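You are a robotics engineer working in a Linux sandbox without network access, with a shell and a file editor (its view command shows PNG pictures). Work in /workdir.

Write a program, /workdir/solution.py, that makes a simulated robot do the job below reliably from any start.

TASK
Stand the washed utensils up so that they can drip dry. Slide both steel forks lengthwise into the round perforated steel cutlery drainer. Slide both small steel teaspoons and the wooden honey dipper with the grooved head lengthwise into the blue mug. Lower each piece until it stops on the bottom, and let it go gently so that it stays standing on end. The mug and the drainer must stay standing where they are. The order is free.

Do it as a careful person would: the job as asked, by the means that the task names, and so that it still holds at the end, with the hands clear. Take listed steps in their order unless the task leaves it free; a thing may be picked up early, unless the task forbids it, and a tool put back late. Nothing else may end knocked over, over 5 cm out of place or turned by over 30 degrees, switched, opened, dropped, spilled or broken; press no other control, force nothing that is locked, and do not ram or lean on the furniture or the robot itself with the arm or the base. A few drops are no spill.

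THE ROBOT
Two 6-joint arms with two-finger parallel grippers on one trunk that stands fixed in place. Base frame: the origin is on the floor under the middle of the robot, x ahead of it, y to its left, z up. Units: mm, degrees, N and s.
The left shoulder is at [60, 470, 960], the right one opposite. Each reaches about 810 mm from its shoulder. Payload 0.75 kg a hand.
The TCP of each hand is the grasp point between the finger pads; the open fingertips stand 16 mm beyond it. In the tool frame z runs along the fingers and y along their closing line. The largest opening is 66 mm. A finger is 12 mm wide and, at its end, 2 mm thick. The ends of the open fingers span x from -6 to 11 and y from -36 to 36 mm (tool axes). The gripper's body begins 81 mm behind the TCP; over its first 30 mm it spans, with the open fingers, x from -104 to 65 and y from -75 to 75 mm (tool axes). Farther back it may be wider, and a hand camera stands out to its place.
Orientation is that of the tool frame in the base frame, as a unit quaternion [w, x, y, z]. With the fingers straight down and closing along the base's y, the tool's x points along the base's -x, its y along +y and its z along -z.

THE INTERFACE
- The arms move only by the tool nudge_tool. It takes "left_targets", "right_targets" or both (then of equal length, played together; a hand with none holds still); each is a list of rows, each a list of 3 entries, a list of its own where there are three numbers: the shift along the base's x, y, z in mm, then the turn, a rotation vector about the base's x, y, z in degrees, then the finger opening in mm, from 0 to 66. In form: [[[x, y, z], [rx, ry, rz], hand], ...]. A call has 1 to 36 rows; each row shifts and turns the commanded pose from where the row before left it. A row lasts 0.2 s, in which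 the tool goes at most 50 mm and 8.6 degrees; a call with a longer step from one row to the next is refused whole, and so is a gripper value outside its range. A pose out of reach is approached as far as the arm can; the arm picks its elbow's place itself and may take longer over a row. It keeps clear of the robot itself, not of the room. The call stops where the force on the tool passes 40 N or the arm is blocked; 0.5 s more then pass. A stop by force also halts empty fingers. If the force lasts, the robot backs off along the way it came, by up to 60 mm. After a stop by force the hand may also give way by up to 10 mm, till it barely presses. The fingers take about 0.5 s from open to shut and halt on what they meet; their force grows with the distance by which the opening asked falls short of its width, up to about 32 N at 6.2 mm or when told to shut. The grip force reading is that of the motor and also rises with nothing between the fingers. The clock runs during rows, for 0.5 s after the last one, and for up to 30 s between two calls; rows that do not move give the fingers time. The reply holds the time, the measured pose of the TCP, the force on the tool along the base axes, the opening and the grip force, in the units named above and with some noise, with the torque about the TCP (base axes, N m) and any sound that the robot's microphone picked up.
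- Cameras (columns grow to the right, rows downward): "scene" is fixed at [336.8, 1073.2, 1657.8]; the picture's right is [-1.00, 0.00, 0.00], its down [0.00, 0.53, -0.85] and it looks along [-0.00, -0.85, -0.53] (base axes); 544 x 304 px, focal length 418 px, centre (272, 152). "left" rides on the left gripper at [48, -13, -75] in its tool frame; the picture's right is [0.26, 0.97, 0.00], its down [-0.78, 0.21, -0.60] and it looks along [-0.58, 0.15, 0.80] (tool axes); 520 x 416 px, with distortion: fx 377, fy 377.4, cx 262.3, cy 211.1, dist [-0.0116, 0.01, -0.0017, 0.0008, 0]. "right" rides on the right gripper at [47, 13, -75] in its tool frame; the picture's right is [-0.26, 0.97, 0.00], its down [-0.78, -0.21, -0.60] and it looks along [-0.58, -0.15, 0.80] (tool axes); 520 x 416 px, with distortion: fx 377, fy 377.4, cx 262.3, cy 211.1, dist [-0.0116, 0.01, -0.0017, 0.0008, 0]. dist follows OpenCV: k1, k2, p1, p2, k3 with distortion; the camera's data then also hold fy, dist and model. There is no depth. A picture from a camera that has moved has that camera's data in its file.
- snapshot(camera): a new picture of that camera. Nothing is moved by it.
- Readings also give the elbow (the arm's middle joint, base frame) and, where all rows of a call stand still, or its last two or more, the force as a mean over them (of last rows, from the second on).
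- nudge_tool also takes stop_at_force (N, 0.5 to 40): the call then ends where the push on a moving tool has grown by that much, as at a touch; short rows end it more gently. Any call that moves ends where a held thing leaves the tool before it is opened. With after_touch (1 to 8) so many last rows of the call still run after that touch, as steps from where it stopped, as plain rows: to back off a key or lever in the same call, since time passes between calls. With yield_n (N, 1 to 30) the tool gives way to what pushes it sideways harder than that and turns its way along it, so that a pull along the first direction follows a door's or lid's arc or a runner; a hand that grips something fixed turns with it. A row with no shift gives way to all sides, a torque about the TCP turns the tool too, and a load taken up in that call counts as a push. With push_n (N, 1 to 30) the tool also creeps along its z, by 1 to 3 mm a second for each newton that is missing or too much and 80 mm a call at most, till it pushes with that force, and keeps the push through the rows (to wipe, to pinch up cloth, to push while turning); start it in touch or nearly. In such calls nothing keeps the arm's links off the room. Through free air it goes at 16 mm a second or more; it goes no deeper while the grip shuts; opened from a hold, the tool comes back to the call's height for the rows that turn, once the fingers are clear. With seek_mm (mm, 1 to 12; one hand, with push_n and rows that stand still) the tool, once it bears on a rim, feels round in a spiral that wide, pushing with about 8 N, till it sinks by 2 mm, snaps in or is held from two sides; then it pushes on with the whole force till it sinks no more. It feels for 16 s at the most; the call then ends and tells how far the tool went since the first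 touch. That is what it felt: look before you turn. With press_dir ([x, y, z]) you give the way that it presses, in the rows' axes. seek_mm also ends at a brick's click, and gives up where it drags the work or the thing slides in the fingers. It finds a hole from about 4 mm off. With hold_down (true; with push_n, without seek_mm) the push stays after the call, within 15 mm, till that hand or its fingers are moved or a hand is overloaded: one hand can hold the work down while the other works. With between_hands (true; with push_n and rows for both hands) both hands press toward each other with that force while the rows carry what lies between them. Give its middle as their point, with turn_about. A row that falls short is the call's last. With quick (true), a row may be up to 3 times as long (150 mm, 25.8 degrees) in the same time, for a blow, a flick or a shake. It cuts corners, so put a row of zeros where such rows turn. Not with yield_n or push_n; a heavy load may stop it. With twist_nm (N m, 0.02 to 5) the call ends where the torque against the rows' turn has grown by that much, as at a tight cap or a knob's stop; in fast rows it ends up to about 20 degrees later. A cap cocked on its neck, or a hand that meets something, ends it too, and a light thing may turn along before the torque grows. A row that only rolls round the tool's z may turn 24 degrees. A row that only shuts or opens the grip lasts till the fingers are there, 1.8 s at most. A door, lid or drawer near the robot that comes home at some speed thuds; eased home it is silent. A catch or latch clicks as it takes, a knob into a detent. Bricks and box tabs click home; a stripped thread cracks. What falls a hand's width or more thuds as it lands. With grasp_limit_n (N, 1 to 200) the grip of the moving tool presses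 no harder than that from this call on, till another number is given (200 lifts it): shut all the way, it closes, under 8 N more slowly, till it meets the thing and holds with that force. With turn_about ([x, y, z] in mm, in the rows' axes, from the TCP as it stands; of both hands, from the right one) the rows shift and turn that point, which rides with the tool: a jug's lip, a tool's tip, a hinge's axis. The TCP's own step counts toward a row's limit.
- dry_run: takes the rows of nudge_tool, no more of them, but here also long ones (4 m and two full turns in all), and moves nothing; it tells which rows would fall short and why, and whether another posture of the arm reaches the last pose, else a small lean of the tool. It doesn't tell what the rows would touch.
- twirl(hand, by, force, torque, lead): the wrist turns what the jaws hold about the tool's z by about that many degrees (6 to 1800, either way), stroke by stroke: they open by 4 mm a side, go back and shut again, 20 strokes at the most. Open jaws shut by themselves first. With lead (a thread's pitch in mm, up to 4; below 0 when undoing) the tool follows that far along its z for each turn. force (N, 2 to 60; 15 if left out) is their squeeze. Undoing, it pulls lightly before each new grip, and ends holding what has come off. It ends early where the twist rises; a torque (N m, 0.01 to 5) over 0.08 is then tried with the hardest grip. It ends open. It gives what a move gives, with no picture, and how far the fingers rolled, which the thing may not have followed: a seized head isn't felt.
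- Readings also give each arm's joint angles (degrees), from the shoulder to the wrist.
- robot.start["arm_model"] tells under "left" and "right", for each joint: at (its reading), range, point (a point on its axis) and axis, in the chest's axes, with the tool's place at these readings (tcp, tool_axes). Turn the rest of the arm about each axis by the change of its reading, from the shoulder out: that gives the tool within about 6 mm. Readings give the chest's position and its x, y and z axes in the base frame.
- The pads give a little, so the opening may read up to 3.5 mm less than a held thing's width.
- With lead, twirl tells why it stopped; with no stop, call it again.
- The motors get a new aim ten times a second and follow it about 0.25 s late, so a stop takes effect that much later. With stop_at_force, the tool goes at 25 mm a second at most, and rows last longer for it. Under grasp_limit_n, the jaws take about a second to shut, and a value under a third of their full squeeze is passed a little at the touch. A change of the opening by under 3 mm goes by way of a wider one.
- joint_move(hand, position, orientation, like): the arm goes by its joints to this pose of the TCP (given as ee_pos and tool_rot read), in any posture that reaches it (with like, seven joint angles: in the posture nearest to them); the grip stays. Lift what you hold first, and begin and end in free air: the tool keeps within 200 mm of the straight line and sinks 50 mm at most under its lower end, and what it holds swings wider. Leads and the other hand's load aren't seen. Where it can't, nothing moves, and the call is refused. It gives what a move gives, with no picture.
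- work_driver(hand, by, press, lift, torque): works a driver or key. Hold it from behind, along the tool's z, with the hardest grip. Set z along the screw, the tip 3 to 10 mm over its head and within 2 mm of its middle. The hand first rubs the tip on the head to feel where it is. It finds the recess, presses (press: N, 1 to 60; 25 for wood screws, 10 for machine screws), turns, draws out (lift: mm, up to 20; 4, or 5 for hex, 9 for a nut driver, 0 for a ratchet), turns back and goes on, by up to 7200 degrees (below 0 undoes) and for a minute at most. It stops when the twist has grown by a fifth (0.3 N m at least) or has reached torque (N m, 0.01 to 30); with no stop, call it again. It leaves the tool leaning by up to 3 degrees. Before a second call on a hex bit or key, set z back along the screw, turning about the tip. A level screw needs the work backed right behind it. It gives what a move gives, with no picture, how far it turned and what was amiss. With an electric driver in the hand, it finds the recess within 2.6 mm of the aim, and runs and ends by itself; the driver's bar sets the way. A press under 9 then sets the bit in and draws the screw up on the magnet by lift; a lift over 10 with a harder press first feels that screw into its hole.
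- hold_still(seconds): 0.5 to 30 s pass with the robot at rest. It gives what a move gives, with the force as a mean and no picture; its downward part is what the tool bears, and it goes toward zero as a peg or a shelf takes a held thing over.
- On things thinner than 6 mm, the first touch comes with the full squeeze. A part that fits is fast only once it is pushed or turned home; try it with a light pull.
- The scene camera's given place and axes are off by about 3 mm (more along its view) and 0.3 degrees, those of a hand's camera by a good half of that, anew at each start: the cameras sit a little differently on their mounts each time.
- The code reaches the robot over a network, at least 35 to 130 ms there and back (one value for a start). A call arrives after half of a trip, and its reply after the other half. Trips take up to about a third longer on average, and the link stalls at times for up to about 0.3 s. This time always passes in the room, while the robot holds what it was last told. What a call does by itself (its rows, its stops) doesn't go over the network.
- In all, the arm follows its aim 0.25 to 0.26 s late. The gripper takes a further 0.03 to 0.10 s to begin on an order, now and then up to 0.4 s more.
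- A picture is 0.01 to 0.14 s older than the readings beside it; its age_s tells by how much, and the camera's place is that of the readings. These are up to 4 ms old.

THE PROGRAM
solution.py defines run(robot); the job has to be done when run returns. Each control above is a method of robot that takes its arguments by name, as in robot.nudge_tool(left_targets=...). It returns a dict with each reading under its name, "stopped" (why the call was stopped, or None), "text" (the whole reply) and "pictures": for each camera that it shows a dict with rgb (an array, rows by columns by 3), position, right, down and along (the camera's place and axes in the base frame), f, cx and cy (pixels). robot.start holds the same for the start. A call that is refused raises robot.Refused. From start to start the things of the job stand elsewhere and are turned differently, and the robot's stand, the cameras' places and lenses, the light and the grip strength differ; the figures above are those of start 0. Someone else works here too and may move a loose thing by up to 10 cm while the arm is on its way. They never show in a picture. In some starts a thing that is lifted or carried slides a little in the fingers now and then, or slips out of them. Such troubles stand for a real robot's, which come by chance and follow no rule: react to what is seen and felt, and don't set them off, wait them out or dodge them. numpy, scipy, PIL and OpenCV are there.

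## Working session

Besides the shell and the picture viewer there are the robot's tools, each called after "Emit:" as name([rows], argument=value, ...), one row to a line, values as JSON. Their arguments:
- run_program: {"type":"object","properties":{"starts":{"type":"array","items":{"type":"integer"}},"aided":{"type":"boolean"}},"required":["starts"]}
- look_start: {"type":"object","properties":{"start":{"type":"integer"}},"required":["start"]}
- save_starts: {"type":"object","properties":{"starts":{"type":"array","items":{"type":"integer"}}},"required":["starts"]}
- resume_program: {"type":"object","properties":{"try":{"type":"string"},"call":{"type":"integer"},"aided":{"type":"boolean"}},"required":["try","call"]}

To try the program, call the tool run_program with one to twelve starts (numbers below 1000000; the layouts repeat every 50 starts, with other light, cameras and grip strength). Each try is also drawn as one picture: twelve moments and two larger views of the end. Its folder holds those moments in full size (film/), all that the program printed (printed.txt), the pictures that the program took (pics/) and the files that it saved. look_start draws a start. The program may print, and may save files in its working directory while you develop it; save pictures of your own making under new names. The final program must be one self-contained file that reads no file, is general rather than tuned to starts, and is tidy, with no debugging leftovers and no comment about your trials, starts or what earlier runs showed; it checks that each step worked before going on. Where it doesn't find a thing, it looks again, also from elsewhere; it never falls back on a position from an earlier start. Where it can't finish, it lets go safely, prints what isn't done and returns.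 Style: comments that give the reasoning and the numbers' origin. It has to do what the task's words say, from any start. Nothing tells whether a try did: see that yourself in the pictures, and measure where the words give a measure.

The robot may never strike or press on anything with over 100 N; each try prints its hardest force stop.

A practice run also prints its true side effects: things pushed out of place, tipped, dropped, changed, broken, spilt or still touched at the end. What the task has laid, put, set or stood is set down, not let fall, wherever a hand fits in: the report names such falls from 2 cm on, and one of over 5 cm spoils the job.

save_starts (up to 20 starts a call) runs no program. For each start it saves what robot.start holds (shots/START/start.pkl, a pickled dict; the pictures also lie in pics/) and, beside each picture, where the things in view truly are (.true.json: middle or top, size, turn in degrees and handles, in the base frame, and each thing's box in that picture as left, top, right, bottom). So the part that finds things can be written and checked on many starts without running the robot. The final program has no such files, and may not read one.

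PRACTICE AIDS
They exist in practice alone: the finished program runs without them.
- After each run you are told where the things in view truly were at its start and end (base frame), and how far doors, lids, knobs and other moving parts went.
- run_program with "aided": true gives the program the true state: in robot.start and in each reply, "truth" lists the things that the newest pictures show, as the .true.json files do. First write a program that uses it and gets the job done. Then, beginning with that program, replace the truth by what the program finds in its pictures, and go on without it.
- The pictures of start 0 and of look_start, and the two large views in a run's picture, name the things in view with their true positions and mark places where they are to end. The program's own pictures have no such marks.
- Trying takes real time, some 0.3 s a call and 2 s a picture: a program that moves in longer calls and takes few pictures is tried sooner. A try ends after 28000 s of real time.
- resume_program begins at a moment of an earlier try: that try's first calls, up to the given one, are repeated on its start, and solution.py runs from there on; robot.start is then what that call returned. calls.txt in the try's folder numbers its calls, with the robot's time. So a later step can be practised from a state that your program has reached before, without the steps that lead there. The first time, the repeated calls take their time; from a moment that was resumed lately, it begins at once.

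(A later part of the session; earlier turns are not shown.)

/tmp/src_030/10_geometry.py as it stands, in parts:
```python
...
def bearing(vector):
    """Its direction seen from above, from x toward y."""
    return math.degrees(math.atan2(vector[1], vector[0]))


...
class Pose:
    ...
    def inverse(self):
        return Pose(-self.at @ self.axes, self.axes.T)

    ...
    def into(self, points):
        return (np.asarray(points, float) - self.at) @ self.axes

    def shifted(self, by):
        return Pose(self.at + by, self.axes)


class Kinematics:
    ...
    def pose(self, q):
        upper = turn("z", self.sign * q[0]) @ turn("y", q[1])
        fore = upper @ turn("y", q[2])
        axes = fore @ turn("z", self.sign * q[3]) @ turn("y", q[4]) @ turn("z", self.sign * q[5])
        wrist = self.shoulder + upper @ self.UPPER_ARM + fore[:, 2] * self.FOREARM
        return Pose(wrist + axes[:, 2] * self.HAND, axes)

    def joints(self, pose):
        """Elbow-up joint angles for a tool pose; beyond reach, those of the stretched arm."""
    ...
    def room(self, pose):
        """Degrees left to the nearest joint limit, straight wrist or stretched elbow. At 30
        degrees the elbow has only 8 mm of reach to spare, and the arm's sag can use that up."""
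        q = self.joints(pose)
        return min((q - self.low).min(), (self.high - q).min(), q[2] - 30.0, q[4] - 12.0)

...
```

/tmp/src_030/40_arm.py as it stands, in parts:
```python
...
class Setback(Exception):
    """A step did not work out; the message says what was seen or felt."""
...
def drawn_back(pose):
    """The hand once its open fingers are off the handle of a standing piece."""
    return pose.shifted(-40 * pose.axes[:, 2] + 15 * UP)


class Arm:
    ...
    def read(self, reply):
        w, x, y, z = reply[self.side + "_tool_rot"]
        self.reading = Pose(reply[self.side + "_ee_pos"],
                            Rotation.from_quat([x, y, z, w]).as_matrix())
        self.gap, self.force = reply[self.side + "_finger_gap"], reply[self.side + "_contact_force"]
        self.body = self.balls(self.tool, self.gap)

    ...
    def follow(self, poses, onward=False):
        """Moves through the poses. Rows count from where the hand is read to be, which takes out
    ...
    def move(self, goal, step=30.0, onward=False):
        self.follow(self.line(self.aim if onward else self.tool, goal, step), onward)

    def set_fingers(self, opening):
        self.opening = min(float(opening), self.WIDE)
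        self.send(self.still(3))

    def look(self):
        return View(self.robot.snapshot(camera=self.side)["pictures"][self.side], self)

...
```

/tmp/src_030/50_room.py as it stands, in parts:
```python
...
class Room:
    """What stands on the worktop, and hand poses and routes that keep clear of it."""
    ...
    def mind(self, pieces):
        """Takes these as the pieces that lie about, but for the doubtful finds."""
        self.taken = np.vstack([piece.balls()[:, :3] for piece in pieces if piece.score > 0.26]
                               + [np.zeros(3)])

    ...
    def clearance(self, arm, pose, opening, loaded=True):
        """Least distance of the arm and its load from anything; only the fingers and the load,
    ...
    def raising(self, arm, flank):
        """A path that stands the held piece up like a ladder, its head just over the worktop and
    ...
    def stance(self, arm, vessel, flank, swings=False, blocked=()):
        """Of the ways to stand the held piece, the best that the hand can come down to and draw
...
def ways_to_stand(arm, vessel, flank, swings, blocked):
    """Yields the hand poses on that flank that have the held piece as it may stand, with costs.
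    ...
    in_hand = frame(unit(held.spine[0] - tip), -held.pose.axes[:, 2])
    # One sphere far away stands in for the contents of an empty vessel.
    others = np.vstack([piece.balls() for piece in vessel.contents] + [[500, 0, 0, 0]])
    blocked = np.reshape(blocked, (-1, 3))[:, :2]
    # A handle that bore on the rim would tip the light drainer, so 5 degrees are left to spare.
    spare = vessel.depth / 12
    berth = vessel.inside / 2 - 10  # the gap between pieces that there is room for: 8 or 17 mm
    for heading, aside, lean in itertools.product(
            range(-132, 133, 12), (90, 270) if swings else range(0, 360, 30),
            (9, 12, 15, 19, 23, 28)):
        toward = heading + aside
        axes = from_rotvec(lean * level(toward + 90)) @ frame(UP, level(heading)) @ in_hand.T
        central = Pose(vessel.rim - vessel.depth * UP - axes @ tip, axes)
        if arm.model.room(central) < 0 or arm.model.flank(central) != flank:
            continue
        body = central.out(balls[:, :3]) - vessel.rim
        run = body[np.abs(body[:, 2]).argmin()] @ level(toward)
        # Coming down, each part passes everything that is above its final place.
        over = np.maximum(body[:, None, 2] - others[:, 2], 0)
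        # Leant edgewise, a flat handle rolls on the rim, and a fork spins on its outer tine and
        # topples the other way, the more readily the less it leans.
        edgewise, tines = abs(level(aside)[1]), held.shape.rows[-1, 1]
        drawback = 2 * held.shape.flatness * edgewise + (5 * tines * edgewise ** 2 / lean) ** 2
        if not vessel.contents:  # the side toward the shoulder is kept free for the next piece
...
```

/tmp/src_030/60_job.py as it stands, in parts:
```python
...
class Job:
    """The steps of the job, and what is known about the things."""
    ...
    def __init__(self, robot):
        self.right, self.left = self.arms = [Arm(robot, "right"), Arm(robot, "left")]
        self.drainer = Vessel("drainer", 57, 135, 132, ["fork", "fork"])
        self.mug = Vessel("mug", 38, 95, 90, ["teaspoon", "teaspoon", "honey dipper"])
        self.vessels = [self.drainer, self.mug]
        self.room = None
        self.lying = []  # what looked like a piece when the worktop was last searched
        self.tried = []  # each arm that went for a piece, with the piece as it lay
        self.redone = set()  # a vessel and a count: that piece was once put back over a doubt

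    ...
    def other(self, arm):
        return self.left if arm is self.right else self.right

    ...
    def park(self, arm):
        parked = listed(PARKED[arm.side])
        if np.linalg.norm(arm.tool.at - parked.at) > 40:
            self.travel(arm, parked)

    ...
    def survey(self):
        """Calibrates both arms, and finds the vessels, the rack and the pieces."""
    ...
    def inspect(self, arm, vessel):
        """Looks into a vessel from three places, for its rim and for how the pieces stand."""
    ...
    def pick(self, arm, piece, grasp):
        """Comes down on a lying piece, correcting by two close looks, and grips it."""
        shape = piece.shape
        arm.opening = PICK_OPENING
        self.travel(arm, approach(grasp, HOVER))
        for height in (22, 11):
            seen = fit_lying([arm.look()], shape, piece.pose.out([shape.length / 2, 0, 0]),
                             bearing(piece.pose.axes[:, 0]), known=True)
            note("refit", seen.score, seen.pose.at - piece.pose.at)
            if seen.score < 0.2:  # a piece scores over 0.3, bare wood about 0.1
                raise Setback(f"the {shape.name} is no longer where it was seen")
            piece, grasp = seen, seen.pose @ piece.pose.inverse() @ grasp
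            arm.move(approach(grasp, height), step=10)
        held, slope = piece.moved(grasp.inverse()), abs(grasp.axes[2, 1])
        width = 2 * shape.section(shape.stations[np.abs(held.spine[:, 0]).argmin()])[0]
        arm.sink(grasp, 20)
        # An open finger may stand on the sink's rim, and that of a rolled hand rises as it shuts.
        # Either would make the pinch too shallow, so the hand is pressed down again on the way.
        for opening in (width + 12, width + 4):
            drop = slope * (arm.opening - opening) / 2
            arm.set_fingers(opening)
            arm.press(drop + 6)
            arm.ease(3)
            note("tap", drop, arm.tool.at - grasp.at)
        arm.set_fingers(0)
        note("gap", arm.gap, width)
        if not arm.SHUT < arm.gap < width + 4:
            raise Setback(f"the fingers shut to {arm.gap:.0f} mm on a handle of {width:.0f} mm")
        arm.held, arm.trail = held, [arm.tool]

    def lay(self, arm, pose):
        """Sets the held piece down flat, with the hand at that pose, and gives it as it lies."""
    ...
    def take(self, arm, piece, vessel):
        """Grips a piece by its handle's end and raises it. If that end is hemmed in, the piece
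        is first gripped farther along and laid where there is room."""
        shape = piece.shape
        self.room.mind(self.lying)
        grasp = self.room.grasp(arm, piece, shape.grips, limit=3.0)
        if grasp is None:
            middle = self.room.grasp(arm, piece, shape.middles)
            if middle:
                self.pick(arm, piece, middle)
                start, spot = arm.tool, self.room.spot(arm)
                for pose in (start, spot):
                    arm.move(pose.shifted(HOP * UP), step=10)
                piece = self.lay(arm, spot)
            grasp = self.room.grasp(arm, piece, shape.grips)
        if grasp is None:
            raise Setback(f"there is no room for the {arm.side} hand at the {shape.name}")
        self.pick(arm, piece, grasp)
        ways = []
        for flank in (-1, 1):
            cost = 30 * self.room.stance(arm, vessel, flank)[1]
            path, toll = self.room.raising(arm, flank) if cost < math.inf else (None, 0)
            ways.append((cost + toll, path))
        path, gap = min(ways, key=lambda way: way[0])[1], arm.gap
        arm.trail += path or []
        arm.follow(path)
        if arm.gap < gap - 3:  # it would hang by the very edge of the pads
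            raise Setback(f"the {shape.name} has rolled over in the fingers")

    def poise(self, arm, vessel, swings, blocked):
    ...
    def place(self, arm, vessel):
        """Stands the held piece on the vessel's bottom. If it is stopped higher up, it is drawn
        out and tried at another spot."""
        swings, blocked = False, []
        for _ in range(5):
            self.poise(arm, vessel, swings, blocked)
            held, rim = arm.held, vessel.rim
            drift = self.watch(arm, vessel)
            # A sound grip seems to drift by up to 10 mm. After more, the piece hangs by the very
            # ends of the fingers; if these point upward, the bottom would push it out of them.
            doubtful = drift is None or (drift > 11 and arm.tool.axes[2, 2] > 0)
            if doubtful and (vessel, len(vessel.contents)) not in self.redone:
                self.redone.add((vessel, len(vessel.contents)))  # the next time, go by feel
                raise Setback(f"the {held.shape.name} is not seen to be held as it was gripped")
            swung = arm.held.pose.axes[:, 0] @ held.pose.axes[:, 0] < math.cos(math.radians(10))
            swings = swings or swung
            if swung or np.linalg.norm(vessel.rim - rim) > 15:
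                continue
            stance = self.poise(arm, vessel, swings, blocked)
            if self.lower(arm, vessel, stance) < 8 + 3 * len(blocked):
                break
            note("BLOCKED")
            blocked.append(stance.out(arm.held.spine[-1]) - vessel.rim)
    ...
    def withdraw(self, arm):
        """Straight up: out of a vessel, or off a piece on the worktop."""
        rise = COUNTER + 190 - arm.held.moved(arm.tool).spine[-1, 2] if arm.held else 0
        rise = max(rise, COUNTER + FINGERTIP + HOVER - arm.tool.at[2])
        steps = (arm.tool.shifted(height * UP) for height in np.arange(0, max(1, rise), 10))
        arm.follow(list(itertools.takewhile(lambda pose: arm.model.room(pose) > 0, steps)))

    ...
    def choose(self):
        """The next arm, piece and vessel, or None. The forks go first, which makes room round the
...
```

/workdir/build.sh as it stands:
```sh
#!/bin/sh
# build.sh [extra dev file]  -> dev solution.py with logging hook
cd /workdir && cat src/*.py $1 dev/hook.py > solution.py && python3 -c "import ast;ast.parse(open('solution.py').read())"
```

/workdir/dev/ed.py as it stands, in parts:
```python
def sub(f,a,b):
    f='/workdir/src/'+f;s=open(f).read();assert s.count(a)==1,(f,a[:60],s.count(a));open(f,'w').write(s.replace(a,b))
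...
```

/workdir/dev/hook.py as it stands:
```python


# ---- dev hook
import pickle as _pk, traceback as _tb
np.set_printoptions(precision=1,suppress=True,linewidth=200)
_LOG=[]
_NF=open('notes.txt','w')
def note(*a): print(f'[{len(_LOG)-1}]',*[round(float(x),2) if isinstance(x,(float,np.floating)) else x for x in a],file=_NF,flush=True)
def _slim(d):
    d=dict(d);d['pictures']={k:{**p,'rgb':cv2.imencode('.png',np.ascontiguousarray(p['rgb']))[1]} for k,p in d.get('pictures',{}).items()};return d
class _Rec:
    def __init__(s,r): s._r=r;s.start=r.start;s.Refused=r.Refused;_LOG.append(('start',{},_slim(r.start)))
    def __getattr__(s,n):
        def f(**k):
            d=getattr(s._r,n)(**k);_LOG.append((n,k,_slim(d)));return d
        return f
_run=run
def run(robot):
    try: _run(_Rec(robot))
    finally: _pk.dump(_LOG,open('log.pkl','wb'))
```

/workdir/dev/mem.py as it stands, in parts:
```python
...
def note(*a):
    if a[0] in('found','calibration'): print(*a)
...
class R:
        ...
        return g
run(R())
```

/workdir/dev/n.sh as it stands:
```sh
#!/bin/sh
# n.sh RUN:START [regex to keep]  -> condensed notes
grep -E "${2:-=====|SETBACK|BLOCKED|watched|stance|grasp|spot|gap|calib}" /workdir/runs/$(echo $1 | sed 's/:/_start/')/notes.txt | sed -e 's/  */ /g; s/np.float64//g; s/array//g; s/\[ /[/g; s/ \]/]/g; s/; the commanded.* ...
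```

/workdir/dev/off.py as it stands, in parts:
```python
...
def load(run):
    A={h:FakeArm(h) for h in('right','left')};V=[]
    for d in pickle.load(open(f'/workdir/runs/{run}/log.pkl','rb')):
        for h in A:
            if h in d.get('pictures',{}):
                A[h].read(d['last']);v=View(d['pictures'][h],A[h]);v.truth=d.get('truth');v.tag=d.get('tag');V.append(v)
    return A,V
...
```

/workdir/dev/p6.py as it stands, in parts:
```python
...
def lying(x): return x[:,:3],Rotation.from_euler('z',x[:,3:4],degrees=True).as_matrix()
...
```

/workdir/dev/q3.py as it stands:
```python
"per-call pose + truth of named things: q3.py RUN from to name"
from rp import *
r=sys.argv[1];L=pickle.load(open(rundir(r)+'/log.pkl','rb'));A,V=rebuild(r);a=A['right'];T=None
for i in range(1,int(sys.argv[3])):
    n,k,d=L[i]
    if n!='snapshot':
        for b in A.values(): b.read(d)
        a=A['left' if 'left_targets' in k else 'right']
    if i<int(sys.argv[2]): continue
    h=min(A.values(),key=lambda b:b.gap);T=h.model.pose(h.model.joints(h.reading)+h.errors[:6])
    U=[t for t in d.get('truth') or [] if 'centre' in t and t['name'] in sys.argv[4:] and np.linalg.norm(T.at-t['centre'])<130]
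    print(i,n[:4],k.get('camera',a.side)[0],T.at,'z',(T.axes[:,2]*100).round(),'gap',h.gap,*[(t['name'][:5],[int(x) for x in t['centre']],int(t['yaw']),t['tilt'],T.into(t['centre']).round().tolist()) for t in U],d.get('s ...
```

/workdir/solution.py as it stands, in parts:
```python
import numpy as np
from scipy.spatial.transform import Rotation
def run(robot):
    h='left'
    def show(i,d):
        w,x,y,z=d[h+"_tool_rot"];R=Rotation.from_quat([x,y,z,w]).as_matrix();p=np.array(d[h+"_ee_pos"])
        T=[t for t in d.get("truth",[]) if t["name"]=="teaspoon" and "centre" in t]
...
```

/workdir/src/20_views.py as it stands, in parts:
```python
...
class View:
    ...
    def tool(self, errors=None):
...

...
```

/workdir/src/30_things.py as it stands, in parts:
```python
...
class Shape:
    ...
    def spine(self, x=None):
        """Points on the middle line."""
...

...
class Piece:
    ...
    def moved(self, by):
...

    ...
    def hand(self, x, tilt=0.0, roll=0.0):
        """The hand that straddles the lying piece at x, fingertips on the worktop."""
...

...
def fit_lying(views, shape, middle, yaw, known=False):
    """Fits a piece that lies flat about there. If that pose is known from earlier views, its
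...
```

```bash
cd /workdir/dev; grep -hE " gap [0-9.]+ 8.45" ../runs/0[23]*/notes.txt | awk '{print $3}' | sort -n | uniq -c | tr '\n' ';'; echo; grep -E " gap [0-5]\.[0-9]+ " ../runs/0[23]*/notes.txt | grep -vE "gap [5-9].* 7.4" | cut -c9-80; python3 - <<'EOF'
import pickle,numpy as np
from scipy.spatial.transform import Rotation
L=pickle.load(open('/workdir/runs/035_start138/log.pkl','rb'))
for i in (51,56,64,74,76,78,84):
    d=L[i][2];w,x,y,z=d['left_tool_rot'];R=Rotation.from_quat([x,y,z,w]).as_matrix();p=np.array(d['left_ee_pos'])
    t=[t for t in d['truth'] if t['name']=='teaspoon'][0]
    print(i,p,R[:,2].round(2),R[:,1].round(2),d['left_finger_gap'],d['left_gripper_force'],d['left_contact_force'],((t['centre']-p)@R).round(1),t['tilt'])
print(t)
EOF
```

```text
      2 7.8;      1 7.9;     11 8.0;     10 8.1;     15 8.2;     13 8.3;     10 8.4;      2 8.5;
020_start20/notes.txt:[289] gap 5.3 4.86
020_start23/notes.txt:[136] gap 0.0 10.76
020_start23/notes.txt:[259] gap 1.6 4.55
020_start30/notes.txt:[322] gap 4.2 4.55
022_start32/notes.txt:[223] gap 5.2 4.86
023_start23/notes.txt:[316] gap 0.0 4.55
023_start23/notes.txt:[387] gap 4.4 4.55
023_start40/notes.txt:[241] gap 5.2 4.86
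023_start45/notes.txt:[283] gap 0.0 4.55
023_start45/notes.txt:[445] gap 4.6 4.96
024_start38/notes.txt:[368] gap 0.0 7.4
024_start38/notes.txt:[697] gap 4.0 8.7
024_start38/notes.txt:[793] gap 4.2 8.7
024_start38/notes.txt:[890] gap 4.2 8.7
025_start20/notes.txt:[235] gap 5.9 5.64
025_start45/notes.txt:[231] gap 5.7 5.64
027_start57/notes.txt:[120] gap 0.0 10.76
027_start57/notes.txt:[381] gap 0.0 7.4
027_start57/notes.txt:[497] gap 0.0 10.76
027_start73/notes.txt:[248] gap 1.9 5.64
030_start58/notes.txt:[282] gap 5.3 5.64
51 [359.9 146.8 916.3] [-0. -0. -1.] [-0.97 -0.23  0.  ] 30.0 0.1 [4.6, -3.6, 18.5] [-53.8   0.4   9.1] 0
56 [359.3 147.3 916.5] [-0. -0. -1.] [-0.97 -0.23  0.  ] 20.4 0.6 [-3.9, 7.0, 1.1] [-53.1  -0.    9.5] 0
64 [359.6 147.3 916.5] [-0. -0. -1.] [-0.97 -0.23  0.  ] 12.7 1.2 [-3.4, 3.6, 5.6] [-53.2   0.3   9.5] 0
74 [359.2 147.4 916.6] [-0. -0. -1.] [-0.97 -0.23  0.  ] 12.2 0.4 [-5.4, 5.9, 0.7] [-53.   -0.1   9.6] 0
76 [359.3 147.1 916.4] [-0.01 -0.   -1.  ] [-0.97 -0.23  0.01] 8.4 22.3 [-3.1, 5.2, 2.0] [-53.3  -0.1   9.4] 0
78 [368.7 152.8 960. ] [ 0.22 -0.34 -0.91] [-0.97 -0.2  -0.15] 8.2 22.2 [10.9, -10.8, 0.6] [-53.1  -0.7   7.8] 23
84 [ 416.4  268.1 1073.9] [ 0.54 -0.84 -0.02] [-0.84 -0.54 -0.  ] 8.4 22.1 [1.6, -2.6, 6.7] [-53.7  -0.4  12.3] 92
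{'name': 'teaspoon', 'centre': [423.0, 259.0, 1020.0], 'size': [140.0, 29.0, 14.0], 'yaw': -30.0, 'tilt': 92, 'foot_top_z': [949.0, 1090.0], 'handles': [[422.0, 259.0, 1039.0]]}
```

```bash
cd /workdir && cat > dev/x6.py <<'EOF'

def run(robot):
    "deep spoon: roll against side offset and grip place"
    job = Job(robot); job.survey()
    job.lying = [p for p in job.lying if p.shape is DEEP_SPOON]
    arm, piece, vessel = job.choose()
    job.park(job.other(arm))
    def tr(): return [(t['centre'], t['tilt'], t['yaw']) for t in _LOG[-1][2]['truth'] if t['name'] == 'teaspoon']
    for x, off in [(14, 0), (14, 2), (14, -2), (14, 3.5), (14, -3.5), (14, 5), (14, -5), (8, 3.5), (8, -3.5), (8, 5), (8, -5), (22, 3.5), (22, -3.5)]:
        grasp = piece.hand(x); grasp = grasp.shifted(off * grasp.axes[:, 1])
        try:
            job.pick(arm, piece, grasp)
            a = (arm.gap, tr(), arm.reading.at, arm.aim.into(arm.tool.at)[1].round(1))
            arm.held = piece.moved(piece.hand(x).inverse())
            start = arm.tool
            arm.move(start.shifted(12 * UP), step=6)
            print(x, off, *a, '| lifted', arm.gap, tr())
            piece = job.lay(arm, start)
        except Setback as s:
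            print(x, off, s, tr()); arm.held = None; arm.set_fingers(30); job.withdraw(arm)
        piece = fit_lying([arm.look()], piece.shape, np.append(piece.pose.out([70, 0, 0])[:2], job.lying[0].pose.at[2]), bearing(piece.pose.axes[:, 0]), known=True)
EOF
./build.sh dev/x6.py
```

```text
(no output)
```

Emit:
run_program(starts=[138,142], aided=true)

```text
start 138: the program ran to its end; ended at 640 s after 565 calls; force stops 0; side effects: none; picture: runs/038_start138/film.png
truly, at the start (base frame, mm): fork middle [350.0, -221.0, 911.0], turned 94.0 degrees; fork middle [415.0, -177.0, 911.0], turned -94.0 degrees; teaspoon middle [347.0, 199.0, 907.0], turned 102.0 degrees; small spoon middle [409.0, 284.0, 902.0], turned 0.0 degrees; honey dipper middle [469.0, -178.0, 909.0], turned 0.0 degrees; mug middle [356.0, 10.0, 947.0], turned 161.0 degrees; black plate middle [519.0, 71.0, 1168.0], turned -80.0 degrees; drinking glass middle [555.0, -3.0, 1034.0], turned -89.0 degrees; drinking glass middle [591.0, 163.0, 1034.0], turned -10.0 degrees; cutlery drainer middle [577.0, -153.0, 967.0], turned 92.0 degrees; deep bowl middle [620.0, 88.0, 1158.0], turned -77.0 degrees; drinking glass middle [623.0, 9.0, 1034.0], turned -69.0 degrees; bamboo dish rack middle [651.0, 94.0, 1021.0], turned -80.0 degrees; flowered plate middle [667.0, 97.0, 1183.0], turned -77.0 degrees; grey-rimmed plate middle [695.0, 106.0, 1158.0], turned -78.0 degrees; drinking glass middle [692.0, 22.0, 1034.0], turned -51.0 degrees
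truly, at the end (base frame, mm): fork middle [350.0, -221.0, 911.0], turned 94.0 degrees; fork middle [415.0, -177.0, 911.0], turned -94.0 degrees; teaspoon middle [341.0, 210.0, 907.0], turned 88.0 degrees; small spoon middle [409.0, 284.0, 902.0], turned 0.0 degrees; honey dipper middle [469.0, -178.0, 909.0], turned 0.0 degrees; mug middle [356.0, 10.0, 947.0], turned 161.0 degrees; drinking glass middle [591.0, 163.0, 1034.0], turned -10.0 degrees; drinking glass middle [555.0, -3.0, 1034.0], turned -89.0 degrees; black plate middle [519.0, 71.0, 1168.0], turned -80.0 degrees; bamboo dish rack middle [651.0, 94.0, 1021.0], turned -80.0 degrees; drinking glass middle [623.0, 9.0, 1034.0], turned -69.0 degrees; deep bowl middle [620.0, 88.0, 1158.0], turned -77.0 degrees; drinking glass middle [692.0, 22.0, 1034.0], turned -51.0 degrees; cutlery drainer middle [577.0, -153.0, 967.0], turned 92.0 degrees; flowered plate middle [667.0, 97.0, 1183.0], turned -77.0 degrees; grey-rimmed plate middle [695.0, 106.0, 1158.0], turned -78.0 degrees
truly, parts that move: tap spout turns from -15 (shut) to 50 (open) degrees: 0 at the start, 0 to 0 on the way, 0 at the end; pan cupboard door turns from 0 (shut) to 92 (open) degrees: 0 at the start, 0 to 0 on the way, 0 at the end
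14 0 8.4 [([347.0, 199.0, 907.0], 2, 102.0)] [357.8 147.9 916.3] -0.1 | lifted 8.4 [([349.0, 197.0, 919.0], 2, 102.0)]
14 2 8.4 [([345.0, 201.0, 907.0], 6, 102.0)] [354.7 150.7 916.6] -0.8 | lifted 8.4 [([346.0, 200.0, 916.0], 5, 102.0)]
14 -2 8.4 [([344.0, 202.0, 907.0], 3, 102.0)] [355.4 148.5 916.6] 0.7 | lifted 8.4 [([346.0, 199.0, 920.0], 3, 102.0)]
14 3.5 7.7 [([341.0, 204.0, 907.0], 20, 102.0)] [349.8 151.9 916.7] -0.4 | lifted 1.7 [([346.0, 204.0, 918.0], 93, 101.0)]
14 -3.5 7.9 [([331.0, 202.0, 907.0], 12, 105.0)] [347.7 148.5 916.5] -1.8 | lifted 7.9 [([332.0, 202.0, 920.0], 12, 105.0)]
14 5 7.9 [([323.0, 201.0, 907.0], 17, 105.0)] [338.5 150.1 916.5] 1.7 | lifted 1.7 [([318.0, 200.0, 925.0], 87, 106.0)]
14 -5 7.9 [([339.0, 204.0, 907.0], 16, 99.0)] [346.3 149.4 916.5] 0.9 | lifted 7.9 [([340.0, 202.0, 919.0], 16, 99.0)]
8 3.5 8.2 [([338.0, 205.0, 907.0], 17, 96.0)] [343.2 144.5 916.6] -0.1 | lifted 8.2 [([339.0, 204.0, 918.0], 17, 96.0)]
8 -3.5 8.2 [([343.0, 205.0, 907.0], 17, 96.0)] [347.7 146.4 916.4] -0.2 | lifted 7.9 [([344.0, 204.0, 918.0], 17, 96.0)]
8 5 8.2 [([342.0, 207.0, 908.0], 17, 92.0)] [341.9 146.5 916.6] -0.2 | lifted 8.2 [([343.0, 205.0, 922.0], 18, 92.0)]
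8 -5 7.9 [([345.0, 208.0, 907.0], 17, 91.0)] [344.8 149.2 916.6] 0.3 | lifted 7.9 [([346.0, 206.0, 923.0], 17, 91.0)]
22 3.5 7.9 [([340.0, 210.0, 907.0], 18, 88.0)] [337.6 163.1 916.4] 1.3 | lifted 7.9 [([341.0, 209.0, 920.0], 18, 88.0)]
22 -3.5 7.9 [([340.0, 208.0, 907.0], 17, 89.0)] [337.9 163.4 916.5] 2.5 | lifted 7.9 [([341.0, 206.0, 923.0], 17, 88.0)]

start 142: the program ran to its end; ended at 631 s after 558 calls; force stops 0; side effects: none; picture: runs/038_start142/film.png
truly, at the start (base frame, mm): fork middle [343.0, -289.0, 911.0], turned 79.0 degrees; cutlery drainer top [572.0, -195.0, 903.0], turned 58.0 degrees; fork middle [414.0, -282.0, 911.0], turned 96.0 degrees; teaspoon middle [327.0, 202.0, 907.0], turned -87.0 degrees; small spoon middle [409.0, 234.0, 902.0], turned 0.0 degrees; honey dipper middle [469.0, -228.0, 909.0], turned 0.0 degrees; mug middle [352.0, -21.0, 947.0], turned -104.0 degrees; black plate middle [519.0, 21.0, 1168.0], turned -80.0 degrees; drinking glass middle [555.0, -53.0, 1034.0], turned -89.0 degrees; cutlery drainer middle [572.0, -194.0, 967.0], turned 76.0 degrees; drinking glass middle [591.0, 113.0, 1034.0], turned -10.0 degrees; drinking glass middle [623.0, -41.0, 1034.0], turned -69.0 degrees; deep bowl middle [620.0, 38.0, 1158.0], turned -77.0 degrees; dish cloth middle [617.0, -314.0, 910.0], its own corners [[516.0, -270.0, 903.0], [524.0, -367.0, 912.0], [714.0, -330.0, 919.0], [712.0, -284.0, 903.0]], 39% lying open; bamboo dish rack middle [651.0, 44.0, 1021.0], turned -80.0 degrees; nylon fork middle [700.0, -164.0, 998.0], turned -21.0 degrees
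truly, at the end (base frame, mm): fork middle [343.0, -289.0, 911.0], turned 79.0 degrees; fork middle [414.0, -282.0, 911.0], turned 96.0 degrees; teaspoon middle [309.0, 209.0, 907.0], turned -83.0 degrees; small spoon middle [409.0, 234.0, 902.0], turned 0.0 degrees; honey dipper middle [469.0, -228.0, 909.0], turned 0.0 degrees; mug middle [352.0, -21.0, 947.0], turned -104.0 degrees; drinking glass middle [591.0, 113.0, 1034.0], turned -10.0 degrees; black plate middle [519.0, 21.0, 1168.0], turned -80.0 degrees; drinking glass middle [555.0, -53.0, 1034.0], turned -89.0 degrees; cutlery drainer middle [572.0, -194.0, 967.0], turned 76.0 degrees; bamboo dish rack middle [651.0, 44.0, 1021.0], turned -80.0 degrees; dish cloth middle [617.0, -314.0, 910.0], its own corners [[516.0, -270.0, 903.0], [524.0, -367.0, 912.0], [714.0, -330.0, 919.0], [712.0, -284.0, 903.0]], 39% lying open; deep bowl middle [620.0, 38.0, 1158.0], turned -77.0 degrees
14 0 8.3 [([325.0, 202.0, 907.0], 5, -87.0)] [325.5 262.8 915.2] -1.9 | lifted 8.3 [([326.0, 201.0, 923.0], 5, -87.0)]
14 2 8.3 [([326.0, 203.0, 907.0], 4, -86.0)] [325.7 264.9 915.3] -1.7 | lifted 8.3 [([328.0, 201.0, 923.0], 4, -86.0)]
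14 -2 7.9 [([324.0, 204.0, 907.0], 14, -85.0)] [320.5 266.2 915.1] -1.5 | lifted 7.9 [([325.0, 202.0, 923.0], 13, -85.0)]
14 3.5 7.9 [([323.0, 206.0, 907.0], 11, -86.0)] [321.4 266.8 915.2] -2.0 | lifted 7.9 [([325.0, 203.0, 922.0], 11, -86.0)]
14 -3.5 7.9 [([320.0, 207.0, 907.0], 12, -84.0)] [315.9 268.  915. ] -1.5 | lifted 7.9 [([322.0, 206.0, 924.0], 11, -84.0)]
14 5 7.9 [([324.0, 206.0, 907.0], 11, -86.0)] [322.1 269.2 915.1] -1.3 | lifted 7.9 [([325.0, 205.0, 922.0], 11, -86.0)]
14 -5 7.9 [([321.0, 205.0, 907.0], 14, -84.0)] [316.8 270.9 915.2] -2.0 | lifted 7.9 [([323.0, 204.0, 923.0], 13, -84.0)]
8 3.5 8.3 [([317.0, 205.0, 907.0], 6, -85.0)] [315.4 273.5 914.9] -1.7 | lifted 8.3 [([318.0, 204.0, 923.0], 6, -85.0)]
8 -3.5 8.3 [([316.0, 206.0, 907.0], 1, -83.0)] [311.1 272.8 915.1] -0.8 | lifted 8.3 [([317.0, 204.0, 922.0], 1, -84.0)]
8 5 8.3 [([314.0, 207.0, 907.0], 6, -85.0)] [312.6 274.9 915.2] -1.7 | lifted 8.3 [([315.0, 206.0, 922.0], 6, -85.0)]
8 -5 8.3 [([312.0, 207.0, 907.0], 0, -82.0)] [306.5 275.7 915. ] -0.8 | lifted 8.3 [([313.0, 206.0, 922.0], 0, -82.0)]
22 3.5 8.3 [([313.0, 209.0, 907.0], 6, -83.0)] [310.9 260.8 915.2] -1.1 | lifted 8.3 [([314.0, 208.0, 923.0], 5, -83.0)]
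22 -3.5 7.9 [([309.0, 208.0, 907.0], 13, -83.0)] [305.9 259.5 915.1] -1.0 | lifted 7.9 [([310.0, 206.0, 923.0], 13, -83.0)]
```

```bash
cd /workdir && cat > /tmp/e2.py <<'EOF'
import sys;sys.path.insert(0,'/workdir/dev')
from ed import *
sub('60_job.py','''        arm.set_fingers(0)
        note("gap"''','''        # A pinch 3 mm off the middle cants a flat handle, which may then flip onto its edge. It
        # also pushes the handle to the middle, so a second pinch sits square.
        for opening in (0, width + 4, 0):
            arm.set_fingers(opening)
        note("gap"''')
sub('60_job.py','''        if arm.gap < gap - 3:  # it would hang by the very edge of the pads
            raise Setback(f"the {shape.name} has rolled over in the fingers")
''','''        if arm.gap < gap - 3:  # it may hang by the very edge of the pads
            self.mistrust(vessel, f"the {shape.name} has rolled over in the fingers")

    def mistrust(self, vessel, reason):
        """Has a piece with a doubtful grip put back and gripped anew. If the same doubt comes up
        again, a third grip would be no better, so the piece is then taken as it hangs."""
        doubt = vessel, len(vessel.contents), reason
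        if doubt not in self.redone:
            self.redone.add(doubt)
            raise Setback(reason)
''')
sub('60_job.py','''            doubtful = drift is None or (drift > 11 and arm.tool.axes[2, 2] > 0)
            if doubtful and (vessel, len(vessel.contents)) not in self.redone:
                self.redone.add((vessel, len(vessel.contents)))  # the next time, go by feel
                raise Setback(f"the {held.shape.name} is not seen to be held as it was gripped")
''','''            if drift is None or (drift > 11 and arm.tool.axes[2, 2] > 0):
                self.mistrust(vessel, f"the {held.shape.name} is not seen to hang as it was gripped")
''')
sub('60_job.py','''# a vessel and a count: that piece was once put back over a doubt''','''# the doubts over which a piece was put back''')
EOF
python3 /tmp/e2.py; cat > dev/x6.py <<'EOF'

def run(robot):
    "deep spoon: roll against side offset with two pinches; then a rolled one is placed"
    job = Job(robot); job.survey()
    every = job.lying
    job.lying = [p for p in job.lying if p.shape is DEEP_SPOON]
    arm, piece, vessel = job.choose(); z = piece.pose.at[2]
    job.lying = [p for p in every if p is not piece]
    job.park(job.other(arm)); job.inspect(arm, vessel)
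    def tr(k=-1): return [(t['centre'], t['tilt'], t['yaw']) for t in _LOG[k][2]['truth'] if t['name'] == 'teaspoon']
    real = Arm.set_fingers
    single = False
    for x, off in [(14, 0), (14, 3.5), (14, -3.5), (14, 5), (14, -5), (0, 0), (14, 3.5), (14, 5), (14, 4), (14, 3.5), (14, 5)]:
        if not x:
            single = True
            Arm.set_fingers = lambda a, o: None if a.opening == 0 and o < 20 else real(a, o)
            continue
        grasp = piece.hand(x); grasp = grasp.shifted(off * grasp.axes[:, 1])
        try:
            job.pick(arm, piece, grasp)
            a = ('first', _LOG[-3][2][arm.side + '_finger_gap'], tr(-3), 'second', arm.gap, tr(), arm.aim.into(arm.tool.at)[1].round(1))
            arm.held = piece.moved(piece.hand(x).inverse())
            start = arm.tool
            arm.move(start.shifted(12 * UP), step=6)
            print(single, off, *a, '| lifted', arm.gap, tr())
            if single and arm.gap < 4:
                Arm.set_fingers = real
                job.room.mind(job.lying); ways = []
                for flank in (-1, 1):
                    cost = 30 * job.room.stance(arm, vessel, flank)[1]
                    path, toll = job.room.raising(arm, flank) if cost < math.inf else (None, 0)
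                    ways.append((cost + toll, path))
                arm.follow(min(ways, key=lambda way: way[0])[1])
                job.mistrust = lambda v, r: print(r)
                job.place(arm, vessel); job.inspect(arm, vessel); print('placed', tr()); return
            piece = job.lay(arm, start)
        except Setback as s:
            print(x, off, s, tr()); arm.held = None; arm.set_fingers(30); job.withdraw(arm)
        piece = fit_lying([arm.look()], piece.shape, np.append(piece.pose.out([70, 0, 0])[:2], z), bearing(piece.pose.axes[:, 0]), known=True)
EOF
./build.sh dev/x6.py
```

```text
(no output)
```

Emit:
run_program(starts=[138], aided=true)

```text
start 138: the program ran to its end; ended at 444 s after 351 calls; force stops 0; side effects: none; picture: runs/039_start138/film.png
truly, at the start (base frame, mm): fork middle [350.0, -221.0, 911.0], turned 94.0 degrees; fork middle [415.0, -177.0, 911.0], turned -94.0 degrees; teaspoon middle [347.0, 199.0, 907.0], turned 102.0 degrees; small spoon middle [409.0, 284.0, 902.0], turned 0.0 degrees; honey dipper middle [469.0, -178.0, 909.0], turned 0.0 degrees; mug middle [356.0, 10.0, 947.0], turned 161.0 degrees; black plate middle [519.0, 71.0, 1168.0], turned -80.0 degrees; drinking glass middle [555.0, -3.0, 1034.0], turned -89.0 degrees; drinking glass middle [591.0, 163.0, 1034.0], turned -10.0 degrees; cutlery drainer middle [577.0, -153.0, 967.0], turned 92.0 degrees; deep bowl middle [620.0, 88.0, 1158.0], turned -77.0 degrees; drinking glass middle [623.0, 9.0, 1034.0], turned -69.0 degrees; bamboo dish rack middle [651.0, 94.0, 1021.0], turned -80.0 degrees; flowered plate middle [667.0, 97.0, 1183.0], turned -77.0 degrees; grey-rimmed plate middle [695.0, 106.0, 1158.0], turned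 -78.0 degrees; drinking glass middle [692.0, 22.0, 1034.0], turned -51.0 degrees
truly, at the end (base frame, mm): fork middle [350.0, -221.0, 911.0], turned 94.0 degrees; fork middle [415.0, -177.0, 911.0], turned -94.0 degrees; teaspoon middle [366.0, 21.0, 967.0], turned -80.0 degrees; small spoon middle [409.0, 284.0, 902.0], turned 0.0 degrees; honey dipper middle [469.0, -178.0, 909.0], turned 0.0 degrees; mug middle [356.0, 10.0, 947.0], turned 161.0 degrees; drinking glass middle [591.0, 163.0, 1034.0], turned -10.0 degrees; drinking glass middle [555.0, -3.0, 1034.0], turned -89.0 degrees; black plate middle [519.0, 71.0, 1168.0], turned -80.0 degrees; drinking glass middle [623.0, 9.0, 1034.0], turned -69.0 degrees; bamboo dish rack middle [651.0, 94.0, 1021.0], turned -80.0 degrees; deep bowl middle [620.0, 88.0, 1158.0], turned -77.0 degrees; drinking glass middle [692.0, 22.0, 1034.0], turned -51.0 degrees; cutlery drainer middle [577.0, -153.0, 967.0], turned 92.0 degrees; flowered plate middle [667.0, 97.0, 1183.0], turned -77.0 degrees; grey-rimmed plate middle [695.0, 106.0, 1158.0], turned -78.0 degrees
truly, parts that move: tap spout turns from -15 (shut) to 50 (open) degrees: 0 at the start, 0 to 0 on the way, 0 at the end; pan cupboard door turns from 0 (shut) to 92 (open) degrees: 0 at the start, 0 to 0 on the way, 0 at the end
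False 0 first 8.4 [([346.0, 199.0, 907.0], 5, 102.0)] second 8.4 [([346.0, 199.0, 907.0], 5, 102.0)] 1.2 | lifted 8.4 [([348.0, 197.0, 920.0], 5, 102.0)]
False 3.5 first 8.4 [([340.0, 201.0, 907.0], 3, 102.0)] second 8.4 [([340.0, 201.0, 907.0], 4, 102.0)] 0.8 | lifted 8.4 [([341.0, 200.0, 917.0], 4, 102.0)]
False -3.5 first 8.4 [([341.0, 201.0, 907.0], 0, 103.0)] second 8.4 [([341.0, 201.0, 907.0], 0, 103.0)] 0.4 | lifted 8.4 [([343.0, 200.0, 921.0], 0, 103.0)]
False 5 first 8.4 [([334.0, 202.0, 907.0], 8, 102.0)] second 8.4 [([334.0, 202.0, 907.0], 0, 102.0)] 0.8 | lifted 8.4 [([336.0, 202.0, 919.0], 0, 101.0)]
False -5 first 8.4 [([340.0, 203.0, 907.0], 4, 101.0)] second 8.4 [([340.0, 203.0, 907.0], 5, 101.0)] -1.6 | lifted 8.4 [([341.0, 202.0, 918.0], 5, 101.0)]
True 3.5 first 12.7 [([340.0, 204.0, 907.0], 5, 100.0)] second 8.4 [([338.0, 204.0, 907.0], 5, 101.0)] -0.6 | lifted 8.4 [([340.0, 202.0, 921.0], 5, 101.0)]
True 5 first 12.7 [([336.0, 204.0, 907.0], 18, 97.0)] second 7.9 [([333.0, 204.0, 907.0], 21, 100.0)] 1.5 | lifted 1.7 [([339.0, 204.0, 924.0], 92, 100.0)]
14 5 there is no room for the left hand at the mug [([383.0, -24.0, 1129.0], 89, 83.0)]
14 4 the teaspoon is no longer where it was seen [([366.0, 21.0, 967.0], 124, -80.0)]
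14 3.5 the teaspoon is no longer where it was seen [([366.0, 21.0, 967.0], 124, -80.0)]
14 5 the teaspoon is no longer where it was seen [([366.0, 21.0, 967.0], 124, -80.0)]
```

```bash
cd /workdir/dev && ./n.sh 039:138 '.' 170 | grep -vE "sink|tap|refit" | tail -32 | head -28; n=$(grep -m1 watched ../runs/039_start138/notes.txt | sed 's/\].*//; s/\[//'); python3 q3.py 039:138 $((n-18)) $((n+3)) teaspoon | grep -v snap
```

```text
[39] calibration 2928 [1.4 0.4 -0.6 -2.5 -2.5 5.5 1.7 1.3 4.8 0.1 -0. 0.] [-0.6 -0.1 0.2 -0.1 -0.2 -0.7 -0.5 2.1 2.7 0. -0. -0.]
[39] fits [584.9 -149.1 1035.5] 0.44 [575.5 153. 1038.] 0.07 [684.6 17.6 1028.] 0.05
[39] fits [378.3 8. 995.5] 0.47 [672.5 134.5 991.5] 0.18 [705. 35.2 990.6] 0.18
[39] rack 241.24 11.96 [491. 70. 906.]
[39] found [('honey dipper', (0.51), ([475.8, -174.5, 909.3])), ('teaspoon', (0.53), ([348.8, 202.6, 908.7])), ('fork', (0.45), ([357.6, -218.9, 906.4])), ('teaspoon', (0
[41] looked left [9.9 41.2 201.1] 0.0
[43] looked left [-53.7 -21.4 194.2] 0.0
[45] looked left [-83.9 70.2 183.8] 0.0
[45] fits [377.7 7.5 995.8] 0.57 [376. 8. 1001.] 0.51 [380.5 4. 989.] 0.39
[45] inspected mug [377.7 7.5 995.8] 165.0 []
[73] gap 8.4 8.45
[114] gap 8.4 8.45
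[155] gap 8.4 8.45
[197] gap 8.4 8.45
[240] gap 8.4 8.45
[278] gap 8.4 8.45
[319] gap 7.9 8.45
[320] stance -1 0 300 0 15 [3.9 -6.8 0.] 7.5 480.54 12.55 23.55 3.3
[320] raising -1 -200 40 2 [90. 0. 0.] 321.49
[320] stance 1 -84 0 0 12 [1.3 -12.1 0.] 11.36 484.27 13.5 27.63 0.93
[320] raising 1 0 0 1 [90. 0. 0.] 62.2
[321] stance 1.0 -84 0 0 12 [1.3 -12.1 0.] 11.36 484.27 13.5 27.63 0.34
[325] looked right [-240.8 -24.6 94.7] 0.0
[329] looked right [-154.1 -189.8 109.2] 0.0
[333] fits [374. 5.8 998.] 0.62 [374.1 5.7 998.] 0.61 [380. 9.6 993.4] 0.48
[333] fits [372.4 5.5 998.6] 0.64 [371.4 5.3 999.4] 0.63 [380. 7.2 993.4] 0.51
[333] fits [373.4 3.7 1000.1] 0.65 [374.4 4.4 999.4] 0.64 [379.3 9.9 994.4] 0.55
[333] fits [1.8 3.6 -2.6 2.5 90.] 0.24 [1.8 3.6 -2.6 2.5 90.] 0.24 [5.7 -1.6 -6.3 5.3 0.] 0.17
315 nudg l [344.5 153.6 915.7] z [   0.    0. -100.] gap 13.0 ('teasp', [336, 204, 907], 97, 18, [-51.0, -1.0, 9.0]) 
316 nudg l [344.3 153.6 915.7] z [   0.    0. -100.] gap 13.0 ('teasp', [336, 204, 907], 97, 18, [-51.0, -2.0, 9.0]) 
317 nudg l [344.2 153.6 915.7] z [   0.    0. -100.] gap 12.7 ('teasp', [336, 204, 907], 97, 18, [-51.0, -2.0, 9.0]) 
318 nudg l [344.1 153.6 915.8] z [   0.    0. -100.] gap 12.7 ('teasp', [336, 204, 907], 97, 18, [-51.0, -2.0, 9.0]) 
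319 nudg l [344.1 153.7 915.7] z [   0.    0. -100.] gap 7.9 ('teasp', [333, 204, 907], 100, 21, [-52.0, 1.0, 9.0]) 
320 nudg l [345.8 152.8 929.1] z [   0.    0. -100.] gap 1.7 ('teasp', [339, 204, 924], 100, 92, [-52.0, -3.0, 5.0]) 
321 nudg l [ 412.2  277.8 1082.8] z [ 21. -98.  -2.] gap 1.7 ('teasp', [419, 265, 1028], -58, 90, [-54.0, -5.0, 15.0]) 
322 nudg l [ 381.5  -22.  1171.9] z [ 10. -98. -17.] gap 1.7 ('teasp', [384, -27, 1116], 87, 89, [-54.0, -2.0, 15.0]) 
323 nudg r [ 382.6  -22.2 1173.1] z [ 11. -98. -17.] gap 1.7 ('teasp', [385, -28, 1118], 86, 89, [-53.0, -2.0, 15.0]) 
324 nudg r [ 382.9  -22.3 1173.1] z [ 11. -98. -17.] gap 1.7 ('teasp', [385, -28, 1118], 85, 89, [-53.0, -1.0, 15.0]) 
326 nudg l [ 379.7    2.2 1192.5] z [ 10. -98. -16.] gap 1.7 ('teasp', [382, -4, 1137], 88, 89, [-54.0, -2.0, 15.0]) 
328 nudg r [ 379.6    2.7 1192.5] z [ 10. -98. -16.] gap 1.7 ('teasp', [382, -3, 1137], 88, 89, [-54.0, -2.0, 15.0]) 
330 nudg l [ 380.8  -15.8 1182.7] z [ 11. -98. -15.] gap 1.7 ('teasp', [383, -22, 1127], 84, 89, [-54.0, -1.0, 15.0]) 
332 nudg r [ 381.   -16.6 1183.9] z [ 11. -98. -15.] gap 1.7 ('teasp', [383, -23, 1129], 83, 89, [-53.0, -1.0, 15.0]) 
333 nudg r [ 381.1  -16.8 1184. ] z [ 11. -98. -15.] gap 1.7 ('teasp', [383, -24, 1129], 83, 89, [-53.0, -1.0, 16.0]) 
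334 nudg l [ 381.2  -17.1 1183.9] z [ 11. -98. -15.] gap 29.8 
335 nudg l [ 381.2  -17.1 1183.9] z [ 11. -98. -15.] gap 29.8 
```

```bash
cd /workdir/dev && grep "^\[333\]" ../runs/039_start138/notes.txt | tail -3 | cut -c1-200; cat > /tmp/st.py <<'EOF'
import sys;sys.path.insert(0,'/workdir/dev')
src=open('/workdir/dev/mem.py').read().replace('run(R())','')
sys.argv=['x','039:138','333'];exec(src)
exec(open('/workdir/dev/x6.py').read().replace("def tr(k=-1): return [","def tr(k=-1): return 0 and [").replace("_LOG[-3][2][arm.side + '_finger_gap']","0"))
real=Room.stance
def stance(s,arm,vessel,flank,swings=False,blocked=()):
    r=real(s,arm,vessel,flank,swings,blocked)
    if r[0] is None:
        print('flank',flank,swings,arm.model.joints(arm.tool),arm.held.pose.at,arm.held.pose.axes.round(2).tolist(),arm.held.spine[-1],vessel.rim)
        W=sorted(ways_to_stand(arm,vessel,flank,swings,blocked),key=lambda e:e[0]);print(len(W))
        for c,p in W[:400:40]:
            way=[p.shifted(h*UP) for h in (0,30,60,vessel.depth+ENTRY)]+[drawn_back(p)]
            print(round(c,1),p.told[:4],p.at-vessel.rim,[round(arm.model.room(w)) for w in way],[round(s.clearance(arm,w,RELEASE_OPENING,False)) for w in way])
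    return r
Room.stance=stance
run(R())
EOF
python3 /tmp/st.py 2>&1 | tail -16 | cut -c1-260
```

```text
[333]    fits [ 1.8  3.6 -2.6  2.5 90. ] 0.24 [ 1.8  3.6 -2.6  2.5 90. ] 0.24 [ 5.7 -1.6 -6.3  5.3  0. ] 0.17
[333] watched 2 [ 1.8  3.6 -0. ] 0.24 [ 2.7 -5.8 11.3]
[333] stance 1.0 none
True 3.5 first 0 0 second 8.4 0 -0.6 | lifted 8.4 0
True 5 first 0 0 second 7.9 0 1.5 | lifted 1.7 0
321 4s {'VmHWM': 206, 'VmRSS': 206, 'RssAnon': 151} off 0 ['send']
flank 1.0 False [44.  11.4 84.  82.6 39.7 92. ] [16.6  3.2 12. ] [[-1.0, -0.04, 0.0], [-0.0, 0.0, -1.0], [0.04, -1.0, -0.0]] [-123.3   -5.8   18.3] [375.9   3.9 995.8]
330
1.0 (132, 210, 0, 9) [39.7 -1.5 31.5] [-19, -19, -19, -19, -19] [-126, -126, -126, -126, -128]
3.8 (132, 240, -16, 12) [44.5  7.7 29.1] [-9, -19, -19, -19, -19] [-119, -119, -119, -119, -126]
4.6 (132, 330, 0, 19) [ 1.  49.4 25.4] [17, 18, 18, 16, 14] [-71, -71, -71, -71, -78]
5.9 (132, 60, -16, 12) [-28.5   8.   33.7] [27, 27, 22, -5, 23] [-69, -69, -69, -69, -83]
8.2 (132, 60, -8, 19) [-26.1   4.6  31. ] [28, 24, 19, -19, 21] [-64, -64, -64, -64, -86]
11.8 (132, 330, -16, 9) [10.3 42.8 31.6] [19, 19, 19, 3, 15] [-77, -77, -77, -77, -84]
24.9 (132, 90, 8, 23) [-16.6 -20.7  29.2] [9, 2, -19, -19, -7] [-64, -64, -64, -64, -95]
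54.2 (120, 60, -8, 28) [-33.    9.9  24.9] [15, 9, 0, -19, -3] [-64, -64, -64, -64, -98]
130.1 (132, 90, 0, 28) [-17.  -15.9  25.6] [10, 3, -18, -19, -6] [-58, -58, -58, -58, -86]
14 5 there is no room for the left hand at the mug 0
334 4s {'VmHWM': 209, 'VmRSS': 208, 'RssAnon': 153} off 0 ['send']
```

```bash
cd /workdir && cat > /tmp/e3.py <<'EOF'
import sys;sys.path.insert(0,'/workdir/dev')
from ed import *
sub('50_room.py','range(-132, 133, 12), (90, 270)','range(-180, 180, 12), (90, 270)')
sub('50_room.py','''        if arm.model.room(central) < 0 or arm.model.flank(central) != flank:
            continue
''','''        backward = abs(bearing(axes[:, 2])) > 138  # the hand would be behind the vessel
        if backward or arm.model.room(central) < 0 or arm.model.flank(central) != flank:
            continue
''')
EOF
python3 /tmp/e3.py; python3 - <<'EOF'
f='/workdir/dev/x6.py';s=open(f).read()
s=s.replace("[(14, 0), (14, 3.5), (14, -3.5), (14, 5), (14, -5), (0, 0), (14, 3.5), (14, 5), (14, 4), (14, 3.5), (14, 5)]","[(14, 5.5), (14, -5.5), (14, 5.5), (14, -5.5), (0, 0), (14, 5.5), (14, -6.5), (14, 6.5), (14, -5.5), (14, 5)]")
s=s.replace("print(x, off, s, tr()); arm.held","print(x, off, s, tr())\n            if arm.tool.at[2] > 1000: return\n            arm.held")
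open('/workdir/dev/x7.py','w').write(s)
EOF
(python3 /tmp/st.py 2>&1 | tail -3 | cut -c1-200) & timeout 500 python3 dev/mem.py 033:128 62 | tail -1; wait; ./build.sh dev/x7.py
```

```text
40 27s {'VmHWM': 351, 'VmRSS': 200, 'RssAnon': 145} off 0 ['attempt', 'inspect', 'views_of', 'follow']
True 5 first 0 0 second 7.9 0 1.5 | lifted 1.7 0
321 5s {'VmHWM': 284, 'VmRSS': 284, 'RssAnon': 229} off 0 ['send']
334 4s {'VmHWM': 287, 'VmRSS': 286, 'RssAnon': 231} off 0 ['poise', 'travel', 'follow', 'send']
```

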